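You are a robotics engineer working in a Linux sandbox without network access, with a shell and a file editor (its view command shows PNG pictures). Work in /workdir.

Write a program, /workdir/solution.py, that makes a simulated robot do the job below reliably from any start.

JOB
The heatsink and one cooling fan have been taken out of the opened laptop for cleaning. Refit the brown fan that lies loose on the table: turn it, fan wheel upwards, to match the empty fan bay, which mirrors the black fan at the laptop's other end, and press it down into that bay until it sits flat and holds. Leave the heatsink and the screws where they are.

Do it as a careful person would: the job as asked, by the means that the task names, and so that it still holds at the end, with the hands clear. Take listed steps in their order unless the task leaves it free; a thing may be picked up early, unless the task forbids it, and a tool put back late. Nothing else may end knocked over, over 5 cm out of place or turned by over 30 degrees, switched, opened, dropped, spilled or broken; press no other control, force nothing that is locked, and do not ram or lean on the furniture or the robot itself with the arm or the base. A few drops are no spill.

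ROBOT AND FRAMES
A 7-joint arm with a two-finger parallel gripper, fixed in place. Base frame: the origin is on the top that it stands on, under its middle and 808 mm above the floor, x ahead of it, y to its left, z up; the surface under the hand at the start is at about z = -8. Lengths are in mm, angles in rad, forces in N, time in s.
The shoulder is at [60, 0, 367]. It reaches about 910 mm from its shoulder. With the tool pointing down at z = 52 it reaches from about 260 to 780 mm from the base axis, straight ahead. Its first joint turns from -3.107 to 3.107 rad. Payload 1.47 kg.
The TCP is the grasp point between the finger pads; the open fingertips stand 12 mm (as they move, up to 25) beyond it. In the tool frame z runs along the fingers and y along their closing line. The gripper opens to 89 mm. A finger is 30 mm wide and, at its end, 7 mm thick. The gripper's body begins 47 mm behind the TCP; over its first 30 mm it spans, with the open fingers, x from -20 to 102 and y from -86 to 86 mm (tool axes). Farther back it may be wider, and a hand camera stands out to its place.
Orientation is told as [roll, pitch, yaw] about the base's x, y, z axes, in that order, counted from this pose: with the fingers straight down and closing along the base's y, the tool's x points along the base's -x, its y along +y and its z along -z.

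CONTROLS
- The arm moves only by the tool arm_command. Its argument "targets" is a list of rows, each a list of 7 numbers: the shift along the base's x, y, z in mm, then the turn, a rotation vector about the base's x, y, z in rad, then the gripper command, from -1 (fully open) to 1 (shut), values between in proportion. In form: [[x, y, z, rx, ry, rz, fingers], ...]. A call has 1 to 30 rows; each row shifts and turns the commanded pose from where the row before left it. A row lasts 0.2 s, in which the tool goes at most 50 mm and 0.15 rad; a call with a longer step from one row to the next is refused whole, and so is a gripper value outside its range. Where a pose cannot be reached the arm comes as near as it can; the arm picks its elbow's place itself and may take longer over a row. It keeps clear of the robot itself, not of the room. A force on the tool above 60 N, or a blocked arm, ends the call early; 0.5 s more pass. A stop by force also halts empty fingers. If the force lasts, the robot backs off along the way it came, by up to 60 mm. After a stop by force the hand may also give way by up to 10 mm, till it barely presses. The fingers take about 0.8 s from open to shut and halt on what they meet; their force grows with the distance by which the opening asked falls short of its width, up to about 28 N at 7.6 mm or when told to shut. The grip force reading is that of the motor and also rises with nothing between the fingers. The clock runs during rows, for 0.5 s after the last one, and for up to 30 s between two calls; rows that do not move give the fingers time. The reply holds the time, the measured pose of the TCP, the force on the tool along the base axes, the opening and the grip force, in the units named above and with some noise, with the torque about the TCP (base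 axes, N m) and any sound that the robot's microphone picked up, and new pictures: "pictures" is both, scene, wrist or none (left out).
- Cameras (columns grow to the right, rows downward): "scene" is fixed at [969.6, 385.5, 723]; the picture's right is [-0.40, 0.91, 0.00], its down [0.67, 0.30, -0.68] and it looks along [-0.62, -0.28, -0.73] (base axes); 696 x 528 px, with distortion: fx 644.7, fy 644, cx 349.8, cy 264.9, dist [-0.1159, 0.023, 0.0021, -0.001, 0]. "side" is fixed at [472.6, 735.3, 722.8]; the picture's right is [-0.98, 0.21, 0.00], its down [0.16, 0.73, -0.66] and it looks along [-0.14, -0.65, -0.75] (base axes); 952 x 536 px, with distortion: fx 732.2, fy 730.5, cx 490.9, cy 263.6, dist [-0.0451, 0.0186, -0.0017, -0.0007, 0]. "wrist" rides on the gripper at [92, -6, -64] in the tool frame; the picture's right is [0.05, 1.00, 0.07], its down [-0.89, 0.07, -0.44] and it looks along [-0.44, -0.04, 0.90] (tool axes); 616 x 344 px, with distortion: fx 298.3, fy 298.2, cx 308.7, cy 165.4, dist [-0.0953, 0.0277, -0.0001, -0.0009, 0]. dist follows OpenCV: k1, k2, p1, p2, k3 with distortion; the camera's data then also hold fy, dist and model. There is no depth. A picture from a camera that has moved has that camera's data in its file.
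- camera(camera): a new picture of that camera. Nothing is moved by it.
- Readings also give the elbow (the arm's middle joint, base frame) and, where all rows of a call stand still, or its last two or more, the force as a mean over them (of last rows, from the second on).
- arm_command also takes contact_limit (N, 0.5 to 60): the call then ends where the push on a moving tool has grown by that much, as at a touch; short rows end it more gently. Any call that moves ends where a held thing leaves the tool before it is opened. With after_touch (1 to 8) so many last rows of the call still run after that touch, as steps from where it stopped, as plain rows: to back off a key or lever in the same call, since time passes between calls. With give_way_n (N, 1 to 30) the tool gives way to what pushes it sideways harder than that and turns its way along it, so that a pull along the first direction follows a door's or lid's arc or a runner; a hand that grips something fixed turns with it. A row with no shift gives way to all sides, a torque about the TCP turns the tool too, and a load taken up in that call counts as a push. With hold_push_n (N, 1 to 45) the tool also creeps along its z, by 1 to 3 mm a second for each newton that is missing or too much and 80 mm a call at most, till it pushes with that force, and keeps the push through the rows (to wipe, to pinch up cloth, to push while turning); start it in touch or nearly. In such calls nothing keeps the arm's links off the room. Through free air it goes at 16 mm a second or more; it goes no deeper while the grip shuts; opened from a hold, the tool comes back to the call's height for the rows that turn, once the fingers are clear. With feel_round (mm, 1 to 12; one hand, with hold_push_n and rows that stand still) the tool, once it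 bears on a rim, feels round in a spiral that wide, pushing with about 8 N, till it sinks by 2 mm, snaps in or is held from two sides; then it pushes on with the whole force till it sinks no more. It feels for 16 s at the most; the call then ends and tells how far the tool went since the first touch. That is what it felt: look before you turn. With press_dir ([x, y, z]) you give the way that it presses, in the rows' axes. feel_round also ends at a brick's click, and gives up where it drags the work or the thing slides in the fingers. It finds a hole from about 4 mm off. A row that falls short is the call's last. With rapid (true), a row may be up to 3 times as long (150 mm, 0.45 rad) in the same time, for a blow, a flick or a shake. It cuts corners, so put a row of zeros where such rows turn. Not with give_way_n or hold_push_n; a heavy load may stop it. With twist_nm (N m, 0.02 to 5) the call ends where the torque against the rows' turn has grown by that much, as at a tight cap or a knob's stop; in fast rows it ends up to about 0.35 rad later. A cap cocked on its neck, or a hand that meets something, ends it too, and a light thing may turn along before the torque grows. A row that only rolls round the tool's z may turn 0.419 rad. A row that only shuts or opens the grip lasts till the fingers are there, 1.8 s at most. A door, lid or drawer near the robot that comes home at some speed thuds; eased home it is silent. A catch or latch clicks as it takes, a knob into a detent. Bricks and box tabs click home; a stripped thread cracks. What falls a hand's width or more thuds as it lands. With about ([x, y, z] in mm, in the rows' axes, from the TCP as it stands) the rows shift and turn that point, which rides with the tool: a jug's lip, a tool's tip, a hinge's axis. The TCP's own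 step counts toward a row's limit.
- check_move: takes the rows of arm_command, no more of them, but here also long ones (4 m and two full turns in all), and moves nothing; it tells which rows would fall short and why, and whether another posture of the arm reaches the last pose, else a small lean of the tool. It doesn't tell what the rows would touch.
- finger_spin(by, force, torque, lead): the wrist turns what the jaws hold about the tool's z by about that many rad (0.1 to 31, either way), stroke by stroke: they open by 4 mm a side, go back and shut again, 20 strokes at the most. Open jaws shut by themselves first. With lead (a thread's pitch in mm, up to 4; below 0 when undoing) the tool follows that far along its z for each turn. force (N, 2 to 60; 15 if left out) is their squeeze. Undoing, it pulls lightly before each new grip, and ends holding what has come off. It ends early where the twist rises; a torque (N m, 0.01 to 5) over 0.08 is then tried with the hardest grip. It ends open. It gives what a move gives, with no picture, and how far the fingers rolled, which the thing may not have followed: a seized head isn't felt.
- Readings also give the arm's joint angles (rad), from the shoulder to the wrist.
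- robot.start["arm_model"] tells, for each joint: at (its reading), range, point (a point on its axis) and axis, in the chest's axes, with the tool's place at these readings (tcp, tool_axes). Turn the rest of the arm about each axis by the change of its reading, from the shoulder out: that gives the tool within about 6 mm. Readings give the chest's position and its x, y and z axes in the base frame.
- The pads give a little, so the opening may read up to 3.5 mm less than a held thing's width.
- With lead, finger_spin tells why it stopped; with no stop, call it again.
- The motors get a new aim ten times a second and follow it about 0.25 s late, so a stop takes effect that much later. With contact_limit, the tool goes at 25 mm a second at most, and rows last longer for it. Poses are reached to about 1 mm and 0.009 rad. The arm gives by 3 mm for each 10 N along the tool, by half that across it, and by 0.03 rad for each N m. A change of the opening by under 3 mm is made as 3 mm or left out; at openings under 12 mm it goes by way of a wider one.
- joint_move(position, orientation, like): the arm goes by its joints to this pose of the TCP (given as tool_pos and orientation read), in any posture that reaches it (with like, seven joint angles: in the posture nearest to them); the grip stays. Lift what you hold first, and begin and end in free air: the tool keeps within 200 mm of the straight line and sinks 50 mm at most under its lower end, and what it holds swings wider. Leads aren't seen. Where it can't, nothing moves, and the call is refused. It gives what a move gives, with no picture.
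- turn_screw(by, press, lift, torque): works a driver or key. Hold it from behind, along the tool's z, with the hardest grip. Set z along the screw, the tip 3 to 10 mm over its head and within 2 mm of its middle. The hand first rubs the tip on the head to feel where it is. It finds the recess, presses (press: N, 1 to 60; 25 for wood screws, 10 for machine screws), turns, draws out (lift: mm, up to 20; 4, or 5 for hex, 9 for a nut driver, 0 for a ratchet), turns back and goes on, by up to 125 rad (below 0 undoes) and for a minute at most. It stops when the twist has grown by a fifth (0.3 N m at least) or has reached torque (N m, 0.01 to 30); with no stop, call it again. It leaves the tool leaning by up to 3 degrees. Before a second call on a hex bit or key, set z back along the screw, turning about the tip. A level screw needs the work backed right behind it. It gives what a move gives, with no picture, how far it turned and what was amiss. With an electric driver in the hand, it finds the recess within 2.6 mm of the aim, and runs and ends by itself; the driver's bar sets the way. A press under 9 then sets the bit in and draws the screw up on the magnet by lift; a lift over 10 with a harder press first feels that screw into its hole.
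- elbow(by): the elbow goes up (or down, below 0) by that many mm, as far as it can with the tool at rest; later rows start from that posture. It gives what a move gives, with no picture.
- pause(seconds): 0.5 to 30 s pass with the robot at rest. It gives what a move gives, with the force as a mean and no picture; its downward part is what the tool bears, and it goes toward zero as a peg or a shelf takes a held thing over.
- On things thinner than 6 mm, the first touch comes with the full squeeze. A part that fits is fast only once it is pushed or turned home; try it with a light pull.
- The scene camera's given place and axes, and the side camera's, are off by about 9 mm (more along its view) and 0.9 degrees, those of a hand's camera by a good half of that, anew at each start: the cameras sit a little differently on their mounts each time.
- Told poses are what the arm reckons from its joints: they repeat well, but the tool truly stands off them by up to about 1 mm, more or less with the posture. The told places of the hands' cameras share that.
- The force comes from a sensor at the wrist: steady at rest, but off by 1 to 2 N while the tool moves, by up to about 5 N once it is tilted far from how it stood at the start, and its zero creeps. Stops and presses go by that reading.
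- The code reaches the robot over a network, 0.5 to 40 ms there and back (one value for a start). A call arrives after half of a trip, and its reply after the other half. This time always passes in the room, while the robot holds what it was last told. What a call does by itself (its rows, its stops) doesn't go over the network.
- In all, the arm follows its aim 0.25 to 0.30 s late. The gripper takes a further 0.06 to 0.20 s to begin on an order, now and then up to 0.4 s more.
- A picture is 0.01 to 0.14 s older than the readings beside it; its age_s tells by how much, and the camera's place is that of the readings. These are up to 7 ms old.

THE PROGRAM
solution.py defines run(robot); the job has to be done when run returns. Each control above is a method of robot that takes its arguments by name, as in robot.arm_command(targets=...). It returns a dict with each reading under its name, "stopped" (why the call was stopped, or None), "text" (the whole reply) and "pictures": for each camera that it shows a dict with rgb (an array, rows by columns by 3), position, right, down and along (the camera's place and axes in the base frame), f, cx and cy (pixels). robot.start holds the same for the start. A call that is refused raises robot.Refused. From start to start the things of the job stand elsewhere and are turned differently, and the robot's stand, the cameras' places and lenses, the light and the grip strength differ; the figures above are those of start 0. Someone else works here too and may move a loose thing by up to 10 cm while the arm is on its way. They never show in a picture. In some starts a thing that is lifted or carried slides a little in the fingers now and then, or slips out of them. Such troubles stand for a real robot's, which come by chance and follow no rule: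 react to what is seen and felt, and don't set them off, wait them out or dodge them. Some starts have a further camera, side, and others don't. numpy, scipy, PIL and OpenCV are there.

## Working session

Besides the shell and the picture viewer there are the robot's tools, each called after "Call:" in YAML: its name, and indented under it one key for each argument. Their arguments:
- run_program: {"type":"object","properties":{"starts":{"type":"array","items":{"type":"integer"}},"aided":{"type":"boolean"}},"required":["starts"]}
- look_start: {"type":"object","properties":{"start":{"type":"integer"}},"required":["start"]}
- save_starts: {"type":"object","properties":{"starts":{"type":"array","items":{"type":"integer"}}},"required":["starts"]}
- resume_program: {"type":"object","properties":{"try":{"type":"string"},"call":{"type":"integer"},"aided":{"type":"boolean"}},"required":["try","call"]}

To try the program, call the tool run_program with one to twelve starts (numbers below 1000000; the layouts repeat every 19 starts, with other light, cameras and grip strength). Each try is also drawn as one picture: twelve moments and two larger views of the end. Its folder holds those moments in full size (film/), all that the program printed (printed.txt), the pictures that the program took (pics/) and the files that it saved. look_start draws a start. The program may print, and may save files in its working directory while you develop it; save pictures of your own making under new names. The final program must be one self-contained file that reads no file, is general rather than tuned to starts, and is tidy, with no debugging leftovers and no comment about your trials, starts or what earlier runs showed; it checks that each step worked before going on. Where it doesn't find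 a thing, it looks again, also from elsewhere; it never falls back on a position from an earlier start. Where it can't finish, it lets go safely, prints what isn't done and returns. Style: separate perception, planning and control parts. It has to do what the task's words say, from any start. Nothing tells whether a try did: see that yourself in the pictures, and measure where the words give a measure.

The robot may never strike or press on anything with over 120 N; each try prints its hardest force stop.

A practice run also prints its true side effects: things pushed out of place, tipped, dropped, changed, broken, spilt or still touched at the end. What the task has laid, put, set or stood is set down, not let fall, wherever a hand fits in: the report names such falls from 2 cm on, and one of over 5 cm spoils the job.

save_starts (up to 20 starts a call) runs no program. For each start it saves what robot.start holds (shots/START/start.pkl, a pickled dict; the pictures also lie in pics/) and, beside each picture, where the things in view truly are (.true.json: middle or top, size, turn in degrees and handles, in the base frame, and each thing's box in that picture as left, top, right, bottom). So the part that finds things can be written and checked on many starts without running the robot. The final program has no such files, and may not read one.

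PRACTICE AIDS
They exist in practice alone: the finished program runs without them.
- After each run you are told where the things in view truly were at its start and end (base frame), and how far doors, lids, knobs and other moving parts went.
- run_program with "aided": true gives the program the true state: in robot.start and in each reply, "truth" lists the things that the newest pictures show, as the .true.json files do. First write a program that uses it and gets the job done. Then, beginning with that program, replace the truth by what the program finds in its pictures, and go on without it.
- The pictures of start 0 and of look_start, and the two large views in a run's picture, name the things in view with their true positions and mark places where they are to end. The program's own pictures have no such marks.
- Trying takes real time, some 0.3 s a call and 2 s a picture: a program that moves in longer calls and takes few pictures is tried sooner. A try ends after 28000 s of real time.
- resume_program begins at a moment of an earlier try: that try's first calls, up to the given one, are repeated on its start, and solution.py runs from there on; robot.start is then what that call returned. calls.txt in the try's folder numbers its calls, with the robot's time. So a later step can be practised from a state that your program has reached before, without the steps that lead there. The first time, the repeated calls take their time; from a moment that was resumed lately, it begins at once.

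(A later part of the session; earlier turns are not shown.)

Call:
run_program:
  starts: [7001,7002,7003,7004,7005,7006,7007,7008,7009,7010]

```text
start 7001: the program ran to its end; ended at 109 s after 72 calls; force stops 0; side effects: none; picture: runs/023_start7001/film.png
truly, at the start (base frame, mm): opened laptop middle [271.0, 585.0, 6.0], turned -91.0 degrees; red antenna lead middle [252.0, 445.0, 10.0], turned to -0.0 degrees (shut 0.0, open 150.0); steel tweezers middle [351.0, 324.0, -1.0], turned -76.0 degrees; tweezers leg middle [341.0, 315.0, -1.0], turned to -0.0 degrees (shut 0.0, open 3.0); plastic pry card middle [207.0, 325.0, -5.0], turned 116.0 degrees; right fan wheel middle [254.0, 471.0, 6.0], turned to -0.0 degrees (shut 0.0, open 360.0); black cooling fan middle [246.0, 478.0, 6.0], turned -91.0 degrees; nylon spudger middle [354.0, 256.0, -3.0], turned 88.0 degrees; usb board connector latch middle [286.0, 505.0, 6.0], turned to -0.0 degrees (shut 0.0, open 90.0); right fan screw middle [263.0, 509.0, 7.0], turned -91.0 degrees; usb board ribbon cable middle [303.0, 504.0, 4.0], turned to -0.0 degrees (shut 0.0, open 50.0); screw dish middle [163.0, 233.0, 3.0], turned -66.0 degrees; sensor ribbon cable middle [299.0, 535.0, 4.0], turned to -0.0 degrees (shut 0.0, open 50.0); black ssd middle [333.0, 186.0, -4.0], turned -98.0 degrees; backlight connector latch middle [288.0, 545.0, 6.0], turned to -0.0 degrees (shut 0.0, open 90.0); backlight ribbon cable middle [299.0, 545.0, 4.0], turned to -0.0 degrees (shut 0.0, open 50.0)
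truly, at the end (base frame, mm): opened laptop middle [271.0, 585.0, 6.0], turned -91.0 degrees; brown cooling fan middle [246.0, 703.0, 6.0], turned -91.0 degrees; memory shield middle [198.0, 617.0, 7.0], turned -91.0 degrees; left fan wheel middle [258.0, 706.0, 6.0], turned to -0.1 degrees (shut 0.0, open 360.0); audio board connector latch middle [288.0, 666.0, 6.0], turned to -0.0 degrees (shut 0.0, open 90.0); audio board ribbon cable middle [299.0, 668.0, 4.0], turned to -0.0 degrees (shut 0.0, open 50.0); touchpad connector latch middle [288.0, 609.0, 6.0], turned to -0.0 degrees (shut 0.0, open 90.0); laptop lid middle [272.0, 585.0, -3.0], turned to -0.0 degrees (shut 0.0, open 135.0); touchpad ribbon cable middle [311.0, 608.0, 4.0], turned to -0.0 degrees (shut 0.0, open 50.0); teal ssd middle [162.0, 583.0, 7.0], turned -91.0 degrees; keyboard connector latch middle [288.0, 571.0, 6.0], turned to -0.0 degrees (shut 0.0, open 90.0); laptop power button middle [178.0, 767.0, 7.0], slid to -0.0 (shut 0.0, open 1.0); white antenna lead middle [247.0, 782.0, -1.0], turned to 0.0 degrees (shut 0.0, open 150.0); keyboard ribbon cable middle [311.0, 571.0, 4.0], turned to 0.0 degrees (shut 0.0, open 50.0); backlight connector latch middle [288.0, 546.0, 6.0], turned to -0.0 degrees (shut 0.0, open 90.0); backlight ribbon cable middle [299.0, 545.0, 4.0], turned to -0.0 degrees (shut 0.0, open 50.0)
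truly, parts that move: red antenna lead turns from 0 (shut) to 150 (open) degrees: -0 at the start, -0 to -0 on the way, -0 at the end; tweezers leg turns from 0 (shut) to 3 (open) degrees: -0 at the start, -0 to -0 on the way, -0 at the end; right fan wheel turns from 0 (shut) to 360 (open) degrees: -0 at the start, -0 to -0 on the way, -0 at the end; usb board connector latch turns from 0 (shut) to 90 (open) degrees: -0 at the start, -0 to -0 on the way, -0 at the end; usb board ribbon cable turns from 0 (shut) to 50 (open) degrees: -0 at the start, -0 to -0 on the way, -0 at the end; sensor ribbon cable turns from 0 (shut) to 50 (open) degrees: -0 at the start, -0 to -0 on the way, -0 at the end; backlight connector latch turns from 0 (shut) to 90 (open) degrees: -0 at the start, -0 to -0 on the way, -0 at the end; backlight ribbon cable turns from 0 (shut) to 50 (open) degrees: -0 at the start, -0 to -0 on the way, -0 at the end
Setback: a move ended early: stopped in row 5: the held thing left the tool; the commanded pose is now the measured one
Setback: a move ended early: stopped in row 8: the held thing left the tool; the commanded pose is now the measured one
The brown fan has snapped into its bay and sits flat.

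start 7002: the program ran to its end; ended at 80 s after 49 calls; force stops 0; side effects: none; picture: runs/023_start7002/film.png
truly, at the start (base frame, mm): opened laptop middle [474.0, 61.0, 7.0], turned -136.0 degrees; brown cooling fan middle [323.0, 300.0, -3.0], turned -132.0 degrees; left fan wheel middle [334.0, 294.0, -3.0], turned to 0.0 degrees (shut 0.0, open 360.0); blue precision screwdriver middle [386.0, 198.0, 5.0], turned -41.0 degrees; teal ssd middle [396.0, 138.0, 6.0], turned -136.0 degrees; memory shield middle [445.0, 136.0, 7.0], turned -136.0 degrees; laptop power button middle [537.0, 255.0, 6.0], slid to -0.0 (shut 0.0, open 1.0); plastic pry card middle [204.0, -2.0, -6.0], turned -114.0 degrees
truly, at the end (base frame, mm): opened laptop middle [474.0, 61.0, 7.0], turned -136.0 degrees; brown cooling fan middle [540.0, 162.0, 6.0], turned -136.0 degrees; memory shield middle [445.0, 136.0, 7.0], turned -136.0 degrees; left fan wheel middle [551.0, 155.0, 6.0], turned to -0.8 degrees (shut 0.0, open 360.0); audio board connector latch middle [544.0, 107.0, 7.0], turned to -0.0 degrees (shut 0.0, open 90.0); audio board ribbon cable middle [552.0, 100.0, 5.0], turned to -0.0 degrees (shut 0.0, open 50.0); touchpad connector latch middle [502.0, 66.0, 7.0], turned to -0.0 degrees (shut 0.0, open 90.0); teal ssd middle [396.0, 138.0, 6.0], turned -136.0 degrees; laptop lid middle [475.0, 60.0, -2.0], turned to -0.0 degrees (shut 0.0, open 135.0); touchpad ribbon cable middle [519.0, 49.0, 5.0], turned to -0.0 degrees (shut 0.0, open 50.0); laptop power button middle [538.0, 255.0, 6.0], slid to -0.0 (shut 0.0, open 1.0); keyboard connector latch middle [476.0, 40.0, 7.0], turned to -0.0 degrees (shut 0.0, open 90.0);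 white antenna lead middle [597.0, 217.0, 0.0], turned to -0.0 degrees (shut 0.0, open 150.0); keyboard ribbon cable middle [492.0, 23.0, 5.0], turned to -0.0 degrees (shut 0.0, open 50.0); blue precision screwdriver middle [386.0, 198.0, 5.0], turned -41.0 degrees; backlight ribbon cable middle [465.0, 14.0, 5.0], turned to -0.0 degrees (shut 0.0, open 50.0)
truly, parts that move: left fan wheel turns from 0 (shut) to 360 (open) degrees: 0 at the start, -0.8 to 0 on the way, -0.8 at the end; laptop power button slides from 0 (shut) to 1 (open) mm: -0 at the start, -0 to -0 on the way, -0 at the end; white antenna lead turns from 0 (shut) to 150 (open) degrees: -0 at the start, -0 to -0 on the way, -0 at the end; audio board ribbon cable turns from 0 (shut) to 50 (open) degrees: -0 at the start, -0 to -0 on the way, -0 at the end; touchpad ribbon cable turns from 0 (shut) to 50 (open) degrees: -0 at the start, -0 to -0 on the way, -0 at the end; laptop lid turns from 0 (shut) to 135 (open) degrees: -0 at the start, -0 to -0 on the way, -0 at the end; keyboard connector latch turns from 0 (shut) to 90 (open) degrees: -0 at the start, -0 to -0 on the way, -0 at the end; keyboard ribbon cable turns from 0 (shut) to 50 (open) degrees: -0 at the start, -0 to -0 on the way, -0 at the end
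The brown fan has snapped into its bay and sits flat.

start 7003: the program ran to its end; ended at 96 s after 57 calls; force stops 0; side effects: none; picture: runs/023_start7003/film.png
truly, at the start (base frame, mm): opened laptop middle [474.0, 114.0, 6.0], turned -133.0 degrees; memory shield middle [441.0, 187.0, 7.0], turned -133.0 degrees; laptop power button middle [527.0, 311.0, 7.0], slid to -0.0 (shut 0.0, open 1.0); teal ssd middle [392.0, 187.0, 7.0], turned -133.0 degrees; blue precision screwdriver middle [376.0, 221.0, 5.0], turned -43.0 degrees; left fan wheel middle [328.0, 318.0, -2.0], turned to 0.0 degrees (shut 0.0, open 360.0); ssd screw middle [364.0, 158.0, 7.0], turned -133.0 degrees; brown cooling fan middle [317.0, 325.0, -3.0], turned -134.0 degrees; white antenna lead middle [589.0, 276.0, -1.0], turned to 0.0 degrees (shut 0.0, open 150.0); audio board ribbon cable middle [550.0, 157.0, 4.0], turned to -0.0 degrees (shut 0.0, open 50.0); touchpad connector latch middle [502.0, 121.0, 6.0], turned to -0.0 degrees (shut 0.0, open 90.0); laptop lid middle [475.0, 114.0, -2.0], turned to -0.0 degrees (shut 0.0, open 135.0); keyboard connector latch middle [476.0, 93.0, 6.0], turned to -0.0 degrees (shut 0.0, open 90.0); touchpad ribbon cable middle [519.0, 105.0, 4.0], turned to -0.0 degrees (shut 0.0, open 50.0); backlight connector latch middle [459.0, 74.0, 6.0], turned to -0.0 degrees (shut 0.0, open 90.0); keyboard ribbon cable middle [493.0, 77.0, 4.0], turned to -0.0 degrees (shut 0.0, open 50.0)
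truly, at the end (base frame, mm): opened laptop middle [474.0, 114.0, 6.0], turned -133.0 degrees; brown cooling fan middle [535.0, 218.0, 6.0], turned -133.0 degrees; left fan wheel middle [545.0, 212.0, 6.0], turned to -0.6 degrees (shut 0.0, open 360.0); audio board connector latch middle [541.0, 163.0, 6.0], turned to -0.0 degrees (shut 0.0, open 90.0); memory shield middle [441.0, 187.0, 7.0], turned -133.0 degrees; audio board ribbon cable middle [550.0, 157.0, 4.0], turned to -0.0 degrees (shut 0.0, open 50.0); touchpad connector latch middle [502.0, 121.0, 6.0], turned to -0.0 degrees (shut 0.0, open 90.0); laptop power button middle [527.0, 311.0, 7.0], slid to -0.0 (shut 0.0, open 1.0); touchpad ribbon cable middle [519.0, 105.0, 4.0], turned to -0.0 degrees (shut 0.0, open 50.0); laptop lid middle [474.0, 114.0, -2.0], turned to -0.0 degrees (shut 0.0, open 135.0); white antenna lead middle [589.0, 276.0, -1.0], turned to 0.0 degrees (shut 0.0, open 150.0); teal ssd middle [392.0, 187.0, 7.0], turned -133.0 degrees; keyboard connector latch middle [476.0, 93.0, 6.0], turned to -0.0 degrees (shut 0.0, open 90.0); keyboard ribbon cable middle [493.0, 77.0, 4.0], turned to -0.0 degrees (shut 0.0, open 50.0); backlight ribbon cable middle [467.0, 67.0, 4.0], turned to -0.0 degrees (shut 0.0, open 50.0); blue precision screwdriver middle [376.0, 221.0, 5.0], turned -43.0 degrees
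truly, parts that move: laptop power button slides from 0 (shut) to 1 (open) mm: -0 at the start, -0 to -0 on the way, -0 at the end; left fan wheel turns from 0 (shut) to 360 (open) degrees: 0 at the start, -0.6 to 0.2 on the way, -0.6 at the end; white antenna lead turns from 0 (shut) to 150 (open) degrees: 0 at the start, 0 to 0 on the way, 0 at the end; audio board ribbon cable turns from 0 (shut) to 50 (open) degrees: -0 at the start, -0 to -0 on the way, -0 at the end; touchpad connector latch turns from 0 (shut) to 90 (open) degrees: -0 at the start, -0 to -0 on the way, -0 at the end; laptop lid turns from 0 (shut) to 135 (open) degrees: -0 at the start, -0 to -0 on the way, -0 at the end; keyboard connector latch turns from 0 (shut) to 90 (open) degrees: -0 at the start, -0 to -0 on the way, -0 at the end; touchpad ribbon cable turns from 0 (shut) to 50 (open) degrees: -0 at the start, -0 to -0 on the way, -0 at the end
Setback: a move ended early: stopped in row 2: the held thing left the tool; the commanded pose is now the measured one
The brown fan has snapped into its bay and sits flat.

start 7004: the program ran to its end; ended at 84 s after 50 calls; force stops 0; side effects: none; picture: runs/023_start7004/film.png
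truly, at the start (base frame, mm): opened laptop middle [601.0, 142.0, 5.0], turned -130.0 degrees; nylon spudger middle [424.0, -168.0, -4.0], turned 44.0 degrees; tweezers leg middle [444.0, -25.0, -2.0], turned to -0.0 degrees (shut 0.0, open 3.0); steel tweezers middle [456.0, -28.0, -2.0], turned -133.0 degrees; blue memory module middle [385.0, -235.0, -5.0], turned -170.0 degrees; red antenna lead middle [497.0, 46.0, 9.0], turned to -0.0 degrees (shut 0.0, open 150.0); screw dish middle [270.0, -93.0, 2.0], turned -160.0 degrees; right fan wheel middle [515.0, 65.0, 5.0], turned to -0.0 degrees (shut 0.0, open 360.0); black cooling fan middle [513.0, 76.0, 5.0], turned -130.0 degrees; black ssd middle [283.0, -228.0, -5.0], turned -135.0 degrees; usb board connector latch middle [562.0, 71.0, 5.0], turned to -0.0 degrees (shut 0.0, open 90.0); usb board ribbon cable middle [574.0, 60.0, 3.0], turned to -0.0 degrees (shut 0.0, open 50.0); plastic pry card middle [336.0, 71.0, -6.0], turned -88.0 degrees; test button middle [533.0, -350.0, 20.0], slid to -0.0 (shut 0.0, open 2.0); syringe plunger middle [231.0, -174.0, -1.0], slid to 0.0 (shut 0.0, open 30.0); drive tester middle [560.0, -330.0, 6.0], turned -133.0 degrees
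truly, at the end (base frame, mm): opened laptop middle [601.0, 142.0, 5.0], turned -130.0 degrees; brown cooling fan middle [656.0, 250.0, 5.0], turned -130.0 degrees; left fan wheel middle [667.0, 244.0, 5.0], turned to -0.1 degrees (shut 0.0, open 360.0); audio board connector latch middle [665.0, 195.0, 5.0], turned to -0.0 degrees (shut 0.0, open 90.0); memory shield middle [565.0, 214.0, 6.0], turned -130.0 degrees; audio board ribbon cable middle [675.0, 189.0, 3.0], turned to -0.0 degrees (shut 0.0, open 50.0); touchpad connector latch middle [629.0, 150.0, 5.0], turned to -0.0 degrees (shut 0.0, open 90.0); touchpad ribbon cable middle [646.0, 135.0, 3.0], turned to 0.0 degrees (shut 0.0, open 50.0); laptop lid middle [602.0, 142.0, -3.0], turned to -0.0 degrees (shut 0.0, open 135.0); keyboard connector latch middle [605.0, 121.0, 5.0], turned to -0.0 degrees (shut 0.0, open 90.0); teal ssd middle [515.0, 210.0, 6.0], turned -130.0 degrees; laptop power button middle [644.0, 342.0, 6.0], slid to -0.0 (shut 0.0, open 1.0); white antenna lead middle [707.0, 310.0, -1.0], turned to 0.0 degrees (shut 0.0, open 150.0); keyboard ribbon cable middle [622.0, 106.0, 3.0], turned to -0.0 degrees (shut 0.0, open 50.0); backlight ribbon cable middle [597.0, 94.0, 3.0], turned to -0.0 degrees (shut 0.0, open 50.0); blue precision screwdriver middle [495.0, 241.0, 4.0], turned -42.0 degrees
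truly, parts that move: tweezers leg turns from 0 (shut) to 3 (open) degrees: -0 at the start, -0 to -0 on the way, -0 at the end; red antenna lead turns from 0 (shut) to 150 (open) degrees: -0 at the start, -0 to -0 on the way, -0 at the end; right fan wheel turns from 0 (shut) to 360 (open) degrees: -0 at the start, -0 to -0 on the way, -0 at the end; usb board connector latch turns from 0 (shut) to 90 (open) degrees: -0 at the start, -0 to -0 on the way, -0 at the end; usb board ribbon cable turns from 0 (shut) to 50 (open) degrees: -0 at the start, -0 to -0 on the way, -0 at the end; test button slides from 0 (shut) to 2 (open) mm: -0 at the start, -0 to -0 on the way, -0 at the end; syringe plunger slides from 0 (shut) to 30 (open) mm: 0 at the start, 0 to 0 on the way, 0 at the end; audio board ribbon cable turns from 0 (shut) to 50 (open) degrees: -0 at the start, -0 to -0 on the way, -0 at the end
The brown fan has snapped into its bay and sits flat.

start 7005: the program ran to its end; ended at 78 s after 49 calls; force stops 0; side effects: none; picture: runs/023_start7005/film.png
truly, at the start (base frame, mm): opened laptop middle [394.0, 337.0, 8.0], turned 6.0 degrees; brown cooling fan middle [372.0, 73.0, -1.0], turned 4.0 degrees; left fan wheel middle [369.0, 85.0, -1.0], turned to 0.0 degrees (shut 0.0, open 360.0); blue precision screwdriver middle [398.0, 190.0, 7.0], turned 95.0 degrees; teal ssd middle [409.0, 229.0, 8.0], turned 6.0 degrees; memory shield middle [371.0, 261.0, 9.0], turned 6.0 degrees; plastic pry card middle [640.0, 169.0, -3.0], turned 33.0 degrees; black cooling fan middle [504.0, 325.0, 7.0], turned 6.0 degrees; right fan wheel middle [509.0, 334.0, 7.0], turned to -0.0 degrees (shut 0.0, open 360.0); red antenna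 lead middle [535.0, 335.0, 11.0], turned to -0.0 degrees (shut 0.0, open 150.0); laptop lid middle [394.0, 338.0, -1.0], turned to -0.0 degrees (shut 0.0, open 135.0); backlight connector latch middle [431.0, 358.0, 8.0], turned to -0.0 degrees (shut 0.0, open 90.0); keyboard connector latch middle [406.0, 355.0, 8.0], turned to -0.0 degrees (shut 0.0, open 90.0); usb board connector latch middle [471.0, 362.0, 8.0], turned to -0.0 degrees (shut 0.0, open 90.0); backlight ribbon cable middle [430.0, 369.0, 6.0], turned to -0.0 degrees (shut 0.0, open 50.0); sensor ribbon cable middle [440.0, 371.0, 6.0], turned to -0.0 degrees (shut 0.0, open 50.0)
truly, at the end (base frame, mm): opened laptop middle [395.0, 337.0, 8.0], turned 6.0 degrees; brown cooling fan middle [281.0, 298.0, 7.0], turned 6.0 degrees; left fan wheel middle [276.0, 310.0, 7.0], turned to 2.2 degrees (shut 0.0, open 360.0); audio board connector latch middle [312.0, 344.0, 8.0], turned to -0.0 degrees (shut 0.0, open 90.0); white antenna lead middle [202.0, 289.0, 1.0], turned to 0.0 degrees (shut 0.0, open 150.0); audio board ribbon cable middle [309.0, 355.0, 6.0], turned to -0.0 degrees (shut 0.0, open 50.0); memory shield middle [372.0, 261.0, 9.0], turned 6.0 degrees; touchpad ribbon cable middle [367.0, 374.0, 5.0], turned to 0.0 degrees (shut 0.0, open 50.0); laptop lid middle [394.0, 339.0, -1.0], turned to -0.0 degrees (shut 0.0, open 135.0); teal ssd middle [410.0, 229.0, 8.0], turned 6.0 degrees; keyboard connector latch middle [406.0, 355.0, 8.0], turned to -0.0 degrees (shut 0.0, open 90.0); red screwdriver middle [161.0, 351.0, 3.0], turned -168.0 degrees; keyboard ribbon cable middle [404.0, 379.0, 5.0], turned to -0.0 degrees (shut 0.0, open 50.0); backlight ribbon cable middle [431.0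, 370.0, 6.0], turned to -0.0 degrees (shut 0.0, open 50.0); blue precision screwdriver middle [398.0, 190.0, 7.0], turned 95.0 degrees; ssd screw middle [450.0, 233.0, 9.0], turned 6.0 degrees
truly, parts that move: left fan wheel turns from 0 (shut) to 360 (open) degrees: 0 at the start, 0 to 2.3 on the way, 2.2 at the end; right fan wheel turns from 0 (shut) to 360 (open) degrees: -0 at the start, -0 to -0 on the way, -0 at the end; red antenna lead turns from 0 (shut) to 150 (open) degrees: -0 at the start, -0 to -0 on the way, -0 at the end; laptop lid turns from 0 (shut) to 135 (open) degrees: -0 at the start, -0 to -0 on the way, -0 at the end; backlight connector latch turns from 0 (shut) to 90 (open) degrees: -0 at the start, -0 to -0 on the way, -0 at the end; keyboard connector latch turns from 0 (shut) to 90 (open) degrees: -0 at the start, -0 to -0 on the way, -0 at the end; usb board connector latch turns from 0 (shut) to 90 (open) degrees: -0 at the start, -0 to -0 on the way, -0 at the end; backlight ribbon cable turns from 0 (shut) to 50 (open) degrees: -0 at the start, -0 to -0 on the way, -0 at the end
The brown fan has snapped into its bay and sits flat.

start 7006: the program ran to its end; ended at 92 s after 50 calls; force stops 0; side effects: none; picture: runs/023_start7006/film.png
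truly, at the start (base frame, mm): opened laptop middle [542.0, 104.0, 8.0], turned -135.0 degrees; usb board ribbon cable middle [508.0, 25.0, 6.0], turned to -0.0 degrees (shut 0.0, open 50.0); usb board connector latch middle [497.0, 37.0, 8.0], turned to -0.0 degrees (shut 0.0, open 90.0); red antenna lead middle [430.0, 18.0, 12.0], turned to -0.0 degrees (shut 0.0, open 150.0); right fan wheel middle [450.0, 35.0, 8.0], turned to -0.0 degrees (shut 0.0, open 360.0); sensor ribbon cable middle [527.0, 49.0, 6.0], turned to -0.0 degrees (shut 0.0, open 50.0); black cooling fan middle [449.0, 46.0, 8.0], turned -135.0 degrees; backlight ribbon cable middle [534.0, 57.0, 6.0], turned to -0.0 degrees (shut 0.0, open 50.0); steel tweezers middle [425.0, -106.0, 1.0], turned -127.0 degrees; tweezers leg middle [414.0, -104.0, 1.0], turned to -0.0 degrees (shut 0.0, open 3.0); keyboard ribbon cable middle [560.0, 66.0, 6.0], turned to -0.0 degrees (shut 0.0, open 50.0); keyboard connector latch middle [544.0, 83.0, 8.0], turned to -0.0 degrees (shut 0.0, open 90.0); laptop lid middle [543.0, 104.0, 0.0], turned to -0.0 degrees (shut 0.0, open 135.0); touchpad ribbon cable middle [587.0, 93.0, 6.0], turned to -0.0 degrees (shut 0.0, open 50.0); touchpad connector latch middle [571.0, 110.0, 8.0], turned to -0.0 degrees (shut 0.0, open 90.0); ssd screw middle [435.0, 152.0, 9.0], turned -135.0 degrees
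truly, at the end (base frame, mm): opened laptop middle [542.0, 104.0, 8.0], turned -135.0 degrees; brown cooling fan middle [607.0, 206.0, 8.0], turned -136.0 degrees; memory shield middle [513.0, 179.0, 9.0], turned -135.0 degrees; left fan wheel middle [618.0, 199.0, 8.0], turned to -1.2 degrees (shut 0.0, open 360.0); audio board connector latch middle [611.0, 151.0, 8.0], turned to -0.0 degrees (shut 0.0, open 90.0); audio board ribbon cable middle [620.0, 144.0, 6.0], turned to 0.0 degrees (shut 0.0, open 50.0); touchpad connector latch middle [571.0, 110.0, 8.0], turned to -0.0 degrees (shut 0.0, open 90.0); laptop power button middle [604.0, 299.0, 9.0], slid to -0.0 (shut 0.0, open 1.0); teal ssd middle [463.0, 180.0, 9.0], turned -135.0 degrees; laptop lid middle [543.0, 104.0, 0.0], turned to -0.0 degrees (shut 0.0, open 135.0); touchpad ribbon cable middle [587.0, 93.0, 6.0], turned to -0.0 degrees (shut 0.0, open 50.0); keyboard connector latch middle [544.0, 83.0, 8.0], turned to -0.0 degrees (shut 0.0, open 90.0); white antenna lead middle [663.0, 261.0, 1.0], turned to 0.0 degrees (shut 0.0, open 150.0); blue precision screwdriver middle [449.0, 217.0, 7.0], turned -45.0 degrees; keyboard ribbon cable middle [560.0, 66.0, 6.0], turned to -0.0 degrees (shut 0.0, open 50.0); backlight ribbon cable middle [534.0, 57.0, 6.0], turned to -0.0 degrees (shut 0.0, open 50.0)
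truly, parts that move: usb board ribbon cable turns from 0 (shut) to 50 (open) degrees: -0 at the start, -0 to -0 on the way, -0 at the end; usb board connector latch turns from 0 (shut) to 90 (open) degrees: -0 at the start, -0 to -0 on the way, -0 at the end; red antenna lead turns from 0 (shut) to 150 (open) degrees: -0 at the start, -0 to -0 on the way, -0 at the end; right fan wheel turns from 0 (shut) to 360 (open) degrees: -0 at the start, -0 to -0 on the way, -0 at the end; sensor ribbon cable turns from 0 (shut) to 50 (open) degrees: -0 at the start, -0 to -0 on the way, -0 at the end; backlight ribbon cable turns from 0 (shut) to 50 (open) degrees: -0 at the start, -0 to -0 on the way, -0 at the end; tweezers leg turns from 0 (shut) to 3 (open) degrees: -0 at the start, -0 to -0 on the way, -0 at the end; keyboard ribbon cable turns from 0 (shut) to 50 (open) degrees: -0 at the start, -0 to -0 on the way, -0 at the end
The brown fan has snapped into its bay and sits flat.

start 7007: the program ran to its end; ended at 92 s after 51 calls; force stops 0; side effects: none; picture: runs/023_start7007/film.png
truly, at the start (base frame, mm): opened laptop middle [607.0, 125.0, 6.0], turned -139.0 degrees; red antenna lead middle [490.0, 45.0, 10.0], turned to -0.0 degrees (shut 0.0, open 150.0); steel tweezers middle [456.0, -70.0, -1.0], turned -112.0 degrees; tweezers leg middle [444.0, -71.0, -1.0], turned to -0.0 degrees (shut 0.0, open 3.0); right fan wheel middle [511.0, 61.0, 6.0], turned to -0.0 degrees (shut 0.0, open 360.0); black cooling fan middle [510.0, 72.0, 6.0], turned -139.0 degrees; usb board connector latch middle [558.0, 60.0, 6.0], turned to -0.0 degrees (shut 0.0, open 90.0); usb board ribbon cable middle [568.0, 47.0, 4.0], turned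 to -0.0 degrees (shut 0.0, open 50.0); nylon spudger middle [398.0, -146.0, -3.0], turned 37.0 degrees; sensor ribbon cable middle [589.0, 70.0, 4.0], turned to -0.0 degrees (shut 0.0, open 50.0); backlight ribbon cable middle [596.0, 78.0, 4.0], turned to -0.0 degrees (shut 0.0, open 50.0); keyboard connector latch middle [608.0, 103.0, 6.0], turned to -0.0 degrees (shut 0.0, open 90.0); keyboard ribbon cable middle [623.0, 85.0, 4.0], turned to -0.0 degrees (shut 0.0, open 50.0); black ssd middle [292.0, -138.0, -4.0], turned -162.0 degrees; screw dish middle [246.0, -33.0, 3.0], turned -167.0 degrees; laptop lid middle [608.0, 124.0, -2.0], turned to -0.0 degrees (shut 0.0, open 135.0)
truly, at the end (base frame, mm): opened laptop middle [607.0, 125.0, 6.0], turned -139.0 degrees; memory shield middle [582.0, 200.0, 7.0], turned -139.0 degrees; brown cooling fan middle [678.0, 222.0, 6.0], turned -139.0 degrees; audio board connector latch middle [679.0, 167.0, 6.0], turned to -0.0 degrees (shut 0.0, open 90.0); left fan wheel middle [688.0, 215.0, 6.0], turned to -0.2 degrees (shut 0.0, open 360.0); touchpad connector latch middle [636.0, 128.0, 6.0], turned to -0.0 degrees (shut 0.0, open 90.0); audio board ribbon cable middle [687.0, 159.0, 4.0], turned to -0.0 degrees (shut 0.0, open 50.0); laptop lid middle [608.0, 124.0, -2.0], turned to -0.0 degrees (shut 0.0, open 135.0); touchpad ribbon cable middle [651.0, 110.0, 4.0], turned to -0.0 degrees (shut 0.0, open 50.0); teal ssd middle [533.0, 205.0, 7.0], turned -139.0 degrees; keyboard connector latch middle [608.0, 103.0, 6.0], turned to -0.0 degrees (shut 0.0, open 90.0); keyboard ribbon cable middle [623.0, 85.0, 4.0], turned to -0.0 degrees (shut 0.0, open 50.0); backlight connector latch middle [589.0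, 86.0, 6.0], turned to -0.0 degrees (shut 0.0, open 90.0); laptop power button middle [680.0, 315.0, 7.0], slid to -0.0 (shut 0.0, open 1.0); backlight ribbon cable middle [596.0, 78.0, 4.0], turned to -0.0 degrees (shut 0.0, open 50.0); sensor connector latch middle [581.0, 79.0, 6.0], turned to -0.0 degrees (shut 0.0, open 90.0)
truly, parts that move: red antenna lead turns from 0 (shut) to 150 (open) degrees: -0 at the start, -0 to -0 on the way, -0 at the end; tweezers leg turns from 0 (shut) to 3 (open) degrees: -0 at the start, -0 to -0 on the way, -0 at the end; right fan wheel turns from 0 (shut) to 360 (open) degrees: -0 at the start, -0 to -0 on the way, -0 at the end; usb board connector latch turns from 0 (shut) to 90 (open) degrees: -0 at the start, -0 to -0 on the way, -0 at the end; usb board ribbon cable turns from 0 (shut) to 50 (open) degrees: -0 at the start, -0 to -0 on the way, -0 at the end; sensor ribbon cable turns from 0 (shut) to 50 (open) degrees: -0 at the start, -0 to -0 on the way, -0 at the end; backlight ribbon cable turns from 0 (shut) to 50 (open) degrees: -0 at the start, -0 to -0 on the way, -0 at the end; keyboard connector latch turns from 0 (shut) to 90 (open) degrees: -0 at the start, -0 to -0 on the way, -0 at the end
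The brown fan has snapped into its bay and sits flat.

start 7008: the program ran to its end; ended at 80 s after 49 calls; force stops 0; side effects: none; picture: runs/023_start7008/film.png
truly, at the start (base frame, mm): opened laptop middle [445.0, 116.0, 11.0], turned -122.0 degrees; brown cooling fan middle [258.0, 312.0, 2.0], turned -128.0 degrees; left fan wheel middle [270.0, 306.0, 2.0], turned to 0.0 degrees (shut 0.0, open 360.0); laptop power button middle [461.0, 320.0, 11.0], slid to -0.0 (shut 0.0, open 1.0); blue precision screwdriver middle [327.0, 214.0, 10.0], turned -37.0 degrees; teal ssd middle [351.0, 172.0, 12.0], turned -122.0 degrees; white antenna lead middle [528.0, 297.0, 4.0], turned to 0.0 degrees (shut 0.0, open 150.0); memory shield middle [399.0, 182.0, 12.0], turned -122.0 degrees; audio board ribbon cable middle [512.0, 172.0, 9.0], turned to -0.0 degrees (shut 0.0, open 50.0); touchpad connector latch middle [471.0, 128.0, 11.0], turned to -0.0 degrees (shut 0.0, open 90.0); laptop lid middle [446.0, 116.0, 2.0], turned to -0.0 degrees (shut 0.0, open 135.0); keyboard connector latch middle [452.0, 96.0, 11.0], turned to -0.0 degrees (shut 0.0, open 90.0); touchpad ribbon cable middle [491.0, 115.0, 9.0], turned to -0.0 degrees (shut 0.0, open 50.0); red screwdriver middle [606.0, 280.0, 6.0], turned 59.0 degrees
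truly, at the end (base frame, mm): opened laptop middle [445.0, 116.0, 11.0], turned -122.0 degrees; brown cooling fan middle [485.0, 230.0, 10.0], turned -122.0 degrees; left fan wheel middle [497.0, 226.0, 11.0], turned to -0.9 degrees (shut 0.0, open 360.0); audio board connector latch middle [502.0, 177.0, 11.0], turned to -0.0 degrees (shut 0.0, open 90.0); memory shield middle [399.0, 182.0, 12.0], turned -122.0 degrees; audio board ribbon cable middle [512.0, 172.0, 9.0], turned to -0.0 degrees (shut 0.0, open 50.0); touchpad connector latch middle [471.0, 128.0, 11.0], turned to -0.0 degrees (shut 0.0, open 90.0); laptop power button middle [461.0, 320.0, 11.0], slid to -0.0 (shut 0.0, open 1.0); touchpad ribbon cable middle [491.0, 115.0, 9.0], turned to 0.0 degrees (shut 0.0, open 50.0); laptop lid middle [446.0, 116.0, 2.0], turned to -0.0 degrees (shut 0.0, open 135.0); white antenna lead middle [528.0, 297.0, 4.0], turned to 0.0 degrees (shut 0.0, open 150.0); teal ssd middle [351.0, 172.0, 12.0], turned -122.0 degrees; keyboard connector latch middle [452.0, 96.0, 11.0], turned to -0.0 degrees (shut 0.0, open 90.0); keyboard ribbon cable middle [471.0, 83.0, 9.0], turned to -0.0 degrees (shut 0.0, open 50.0); backlight connector latch middle [438.0, 74.0, 11.0], turned to -0.0 degrees (shut 0.0, open 90.0); backlight ribbon cable middle [448.0, 68.0, 9.0], turned to -0.0 degrees (shut 0.0, open 50.0)
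truly, parts that move: left fan wheel turns from 0 (shut) to 360 (open) degrees: 0 at the start, -0.9 to 0 on the way, -0.9 at the end; laptop power button slides from 0 (shut) to 1 (open) mm: -0 at the start, -0 to -0 on the way, -0 at the end; white antenna lead turns from 0 (shut) to 150 (open) degrees: 0 at the start, 0 to 0 on the way, 0 at the end; audio board ribbon cable turns from 0 (shut) to 50 (open) degrees: -0 at the start, -0 to -0 on the way, -0 at the end; touchpad connector latch turns from 0 (shut) to 90 (open) degrees: -0 at the start, -0 to -0 on the way, -0 at the end; laptop lid turns from 0 (shut) to 135 (open) degrees: -0 at the start, -0 to -0 on the way, -0 at the end; keyboard connector latch turns from 0 (shut) to 90 (open) degrees: -0 at the start, -0 to -0 on the way, -0 at the end; touchpad ribbon cable turns from 0 (shut) to 50 (open) degrees: -0 at the start, -0 to -0 on the way, 0 at the end
The brown fan has snapped into its bay and sits flat.

start 7009: the program ran to its end; ended at 81 s after 49 calls; force stops 0; side effects: none; picture: runs/023_start7009/film.png
truly, at the start (base frame, mm): opened laptop middle [570.0, 105.0, 4.0], turned -134.0 degrees; brown cooling fan middle [414.0, 318.0, -4.0], turned -134.0 degrees; left fan wheel middle [425.0, 312.0, -4.0], turned to 0.0 degrees (shut 0.0, open 360.0); blue precision screwdriver middle [473.0, 215.0, 3.0], turned -43.0 degrees; teal ssd middle [488.0, 178.0, 5.0], turned -134.0 degrees; memory shield middle [538.0, 178.0, 5.0], turned -134.0 degrees
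truly, at the end (base frame, mm): opened laptop middle [570.0, 105.0, 4.0], turned -134.0 degrees; brown cooling fan middle [632.0, 208.0, 4.0], turned -133.0 degrees; left fan wheel middle [642.0, 202.0, 4.0], turned to -0.3 degrees (shut 0.0, open 360.0); memory shield middle [538.0, 178.0, 5.0], turned -134.0 degrees; audio board connector latch middle [637.0, 153.0, 4.0], turned to -0.0 degrees (shut 0.0, open 90.0); audio board ribbon cable middle [646.0, 147.0, 2.0], turned to -0.0 degrees (shut 0.0, open 50.0); touchpad connector latch middle [598.0, 111.0, 4.0], turned to -0.0 degrees (shut 0.0, open 90.0); laptop lid middle [571.0, 104.0, -4.0], turned to -0.0 degrees (shut 0.0, open 135.0); teal ssd middle [488.0, 178.0, 5.0], turned -134.0 degrees; touchpad ribbon cable middle [615.0, 95.0, 2.0], turned to 0.0 degrees (shut 0.0, open 50.0); laptop power button middle [625.0, 301.0, 5.0], slid to -0.0 (shut 0.0, open 1.0); keyboard connector latch middle [572.0, 84.0, 4.0], turned to -0.0 degrees (shut 0.0, open 90.0); white antenna lead middle [686.0, 266.0, -3.0], turned to 0.0 degrees (shut 0.0, open 150.0); keyboard ribbon cable middle [589.0, 67.0, 2.0], turned to -0.0 degrees (shut 0.0, open 50.0); backlight connector latch middle [555.0, 65.0, 4.0], turned to -0.0 degrees (shut 0.0, open 90.0); blue precision screwdriver middle [473.0, 215.0, 3.0], turned -43.0 degrees
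truly, parts that move: left fan wheel turns from 0 (shut) to 360 (open) degrees: 0 at the start, -0.4 to 0 on the way, -0.3 at the end; audio board connector latch turns from 0 (shut) to 90 (open) degrees: -0 at the start, -0 to -0 on the way, -0 at the end; audio board ribbon cable turns from 0 (shut) to 50 (open) degrees: -0 at the start, -0 to -0 on the way, -0 at the end; laptop power button slides from 0 (shut) to 1 (open) mm: -0 at the start, -0 to -0 on the way, -0 at the end; white antenna lead turns from 0 (shut) to 150 (open) degrees: 0 at the start, 0 to 0 on the way, 0 at the end; touchpad connector latch turns from 0 (shut) to 90 (open) degrees: -0 at the start, -0 to -0 on the way, -0 at the end; touchpad ribbon cable turns from 0 (shut) to 50 (open) degrees: -0 at the start, -0 to -0 on the way, 0 at the end; laptop lid turns from 0 (shut) to 135 (open) degrees: -0 at the start, -0 to -0 on the way, -0 at the end
The brown fan has snapped into its bay and sits flat.

start 7010: the program ran to its end; ended at 101 s after 61 calls; force stops 0; side effects: none; picture: runs/023_start7010/film.png
truly, at the start (base frame, mm): opened laptop middle [505.0, 279.0, 5.0], turned -2.0 degrees; bit magnetiser middle [186.0, 434.0, 3.0], turned -40.0 degrees; red screwdriver middle [274.0, 329.0, 1.0], turned -177.0 degrees; white antenna lead middle [308.0, 260.0, -1.0], turned to 0.0 degrees (shut 0.0, open 150.0); audio board ribbon cable middle [423.0, 308.0, 3.0], turned to -0.0 degrees (shut 0.0, open 50.0); laptop power button middle [321.0, 190.0, 6.0], slid to -0.0 (shut 0.0, open 1.0); touchpad ribbon cable middle [483.0, 319.0, 3.0], turned to -0.0 degrees (shut 0.0, open 50.0); laptop battery middle [-30.0, 500.0, -3.0], turned -4.0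 degrees; keyboard ribbon cable middle [521.0, 318.0, 3.0], turned to -0.0 degrees (shut 0.0, open 50.0); laptop lid middle [505.0, 280.0, -3.0], turned to -0.0 degrees (shut 0.0, open 135.0); keyboard connector latch middle [519.0, 294.0, 5.0], turned to -0.0 degrees (shut 0.0, open 90.0); memory shield middle [471.0, 206.0, 6.0], turned -2.0 degrees; laptop bottom cover middle [-62.0, 292.0, -4.0], turned 4.0 degrees; heatsink middle [523.0, 535.0, -3.0], turned -4.0 degrees; backlight ribbon cable middle [545.0, 305.0, 3.0], turned to -0.0 degrees (shut 0.0, open 50.0); sensor ribbon cable middle [556.0, 305.0, 3.0], turned to -0.0 degrees (shut 0.0, open 50.0)
truly, at the end (base frame, mm): opened laptop middle [505.0, 279.0, 5.0], turned -2.0 degrees; brown cooling fan middle [387.0, 257.0, 5.0], turned -2.0 degrees; left fan wheel middle [384.0, 269.0, 5.0], turned to 1.0 degrees (shut 0.0, open 360.0); white antenna lead middle [308.0, 260.0, -1.0], turned to 0.0 degrees (shut 0.0, open 150.0); audio board connector latch middle [424.0, 297.0, 5.0], turned to -0.0 degrees (shut 0.0, open 90.0); audio board ribbon cable middle [423.0, 309.0, 3.0], turned to -0.0 degrees (shut 0.0, open 50.0); memory shield middle [471.0, 206.0, 6.0], turned -2.0 degrees; touchpad ribbon cable middle [483.0, 319.0, 3.0], turned to -0.0 degrees (shut 0.0, open 50.0); red screwdriver middle [274.0, 329.0, 1.0], turned -177.0 degrees; laptop lid middle [505.0, 280.0, -3.0], turned to -0.0 degrees (shut 0.0, open 135.0); teal ssd middle [504.0, 169.0, 6.0], turned -2.0 degrees; keyboard connector latch middle [519.0, 294.0, 5.0], turned to -0.0 degrees (shut 0.0, open 90.0); keyboard ribbon cable middle [521.0, 318.0, 3.0], turned to -0.0 degrees (shut 0.0, open 50.0); blue precision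 screwdriver middle [484.0, 134.0, 4.0], turned 86.0 degrees; backlight ribbon cable middle [546.0, 305.0, 3.0], turned to -0.0 degrees (shut 0.0, open 50.0); sensor ribbon cable middle [556.0, 305.0, 3.0], turned to -0.0 degrees (shut 0.0, open 50.0)
truly, parts that move: white antenna lead turns from 0 (shut) to 150 (open) degrees: 0 at the start, 0 to 0 on the way, 0 at the end; audio board ribbon cable turns from 0 (shut) to 50 (open) degrees: -0 at the start, -0 to -0 on the way, -0 at the end; laptop power button slides from 0 (shut) to 1 (open) mm: -0 at the start, -0 to -0 on the way, -0 at the end; touchpad ribbon cable turns from 0 (shut) to 50 (open) degrees: -0 at the start, -0 to -0 on the way, -0 at the end; keyboard ribbon cable turns from 0 (shut) to 50 (open) degrees: -0 at the start, -0 to -0 on the way, -0 at the end; laptop lid turns from 0 (shut) to 135 (open) degrees: -0 at the start, -0 to -0 on the way, -0 at the end; keyboard connector latch turns from 0 (shut) to 90 (open) degrees: -0 at the start, -0 to -0 on the way, -0 at the end; backlight ribbon cable turns from 0 (shut) to 50 (open) degrees: -0 at the start, -0 to -0 on the way, -0 at the end
Setback: a move ended early: stopped in row 7: the held thing left the tool; the commanded pose is now the measured one
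The brown fan has snapped into its bay and sits flat.
```

```bash
cd /workdir/dev; cat > ends.py <<'E'
import numpy as np,sys
for l in open('ends.txt'):
    s,lx,ly,lz,la,fx,fy,fz,fa,slips=map(float,l.split()); a=np.radians(la); d=np.array([fx-lx,fy-ly])
    print(int(s),'off seat',np.round([d@[np.cos(a),np.sin(a)]+117.9,d@[-np.sin(a),np.cos(a)]+26.3],1),'dz',fz-lz,'dyaw',fa-la,'slips',int(slips))
E
cat > ends.txt <<'E'
7001 271 585 6 -91 246 703 6 -91 2
7002 474 61 7 -136 540 162 6 -136 0
7003 474 114 6 -133 535 218 6 -133 1
7004 601 142 5 -130 656 250 5 -130 0
7005 395 337 8 6 281 298 7 6 0
7006 542 104 8 -135 607 206 8 -136 0
7007 607 125 6 -139 678 222 6 -139 0
7008 445 116 11 -122 485 230 10 -122 0
7009 570 105 4 -134 632 208 4 -133 0
7010 505 279 5 -2 387 257 5 -2 1
E
python ends.py
```

```text
7001 off seat [ 0.4 -0.8] dz 0.0 dyaw 0.0 slips 2
7002 off seat [ 0.3 -0.5] dz -1.0 dyaw 0.0 slips 0
7003 off seat [ 0.2 -0. ] dz 0.0 dyaw 0.0 slips 1
7004 off seat [-0.2 -1. ] dz 0.0 dyaw 0.0 slips 0
7005 off seat [ 0.4 -0.6] dz -1.0 dyaw 0.0 slips 0
7006 off seat [-0.2  0.1] dz 0.0 dyaw -1.0 slips 0
7007 off seat [ 0.7 -0.3] dz 0.0 dyaw 0.0 slips 0
7008 off seat [ 0.  -0.2] dz -1.0 dyaw 0.0 slips 0
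7009 off seat [ 0.7 -0.7] dz 0.0 dyaw 1.0 slips 0
7010 off seat [0.7 0.2] dz 0.0 dyaw 0.0 slips 1
```

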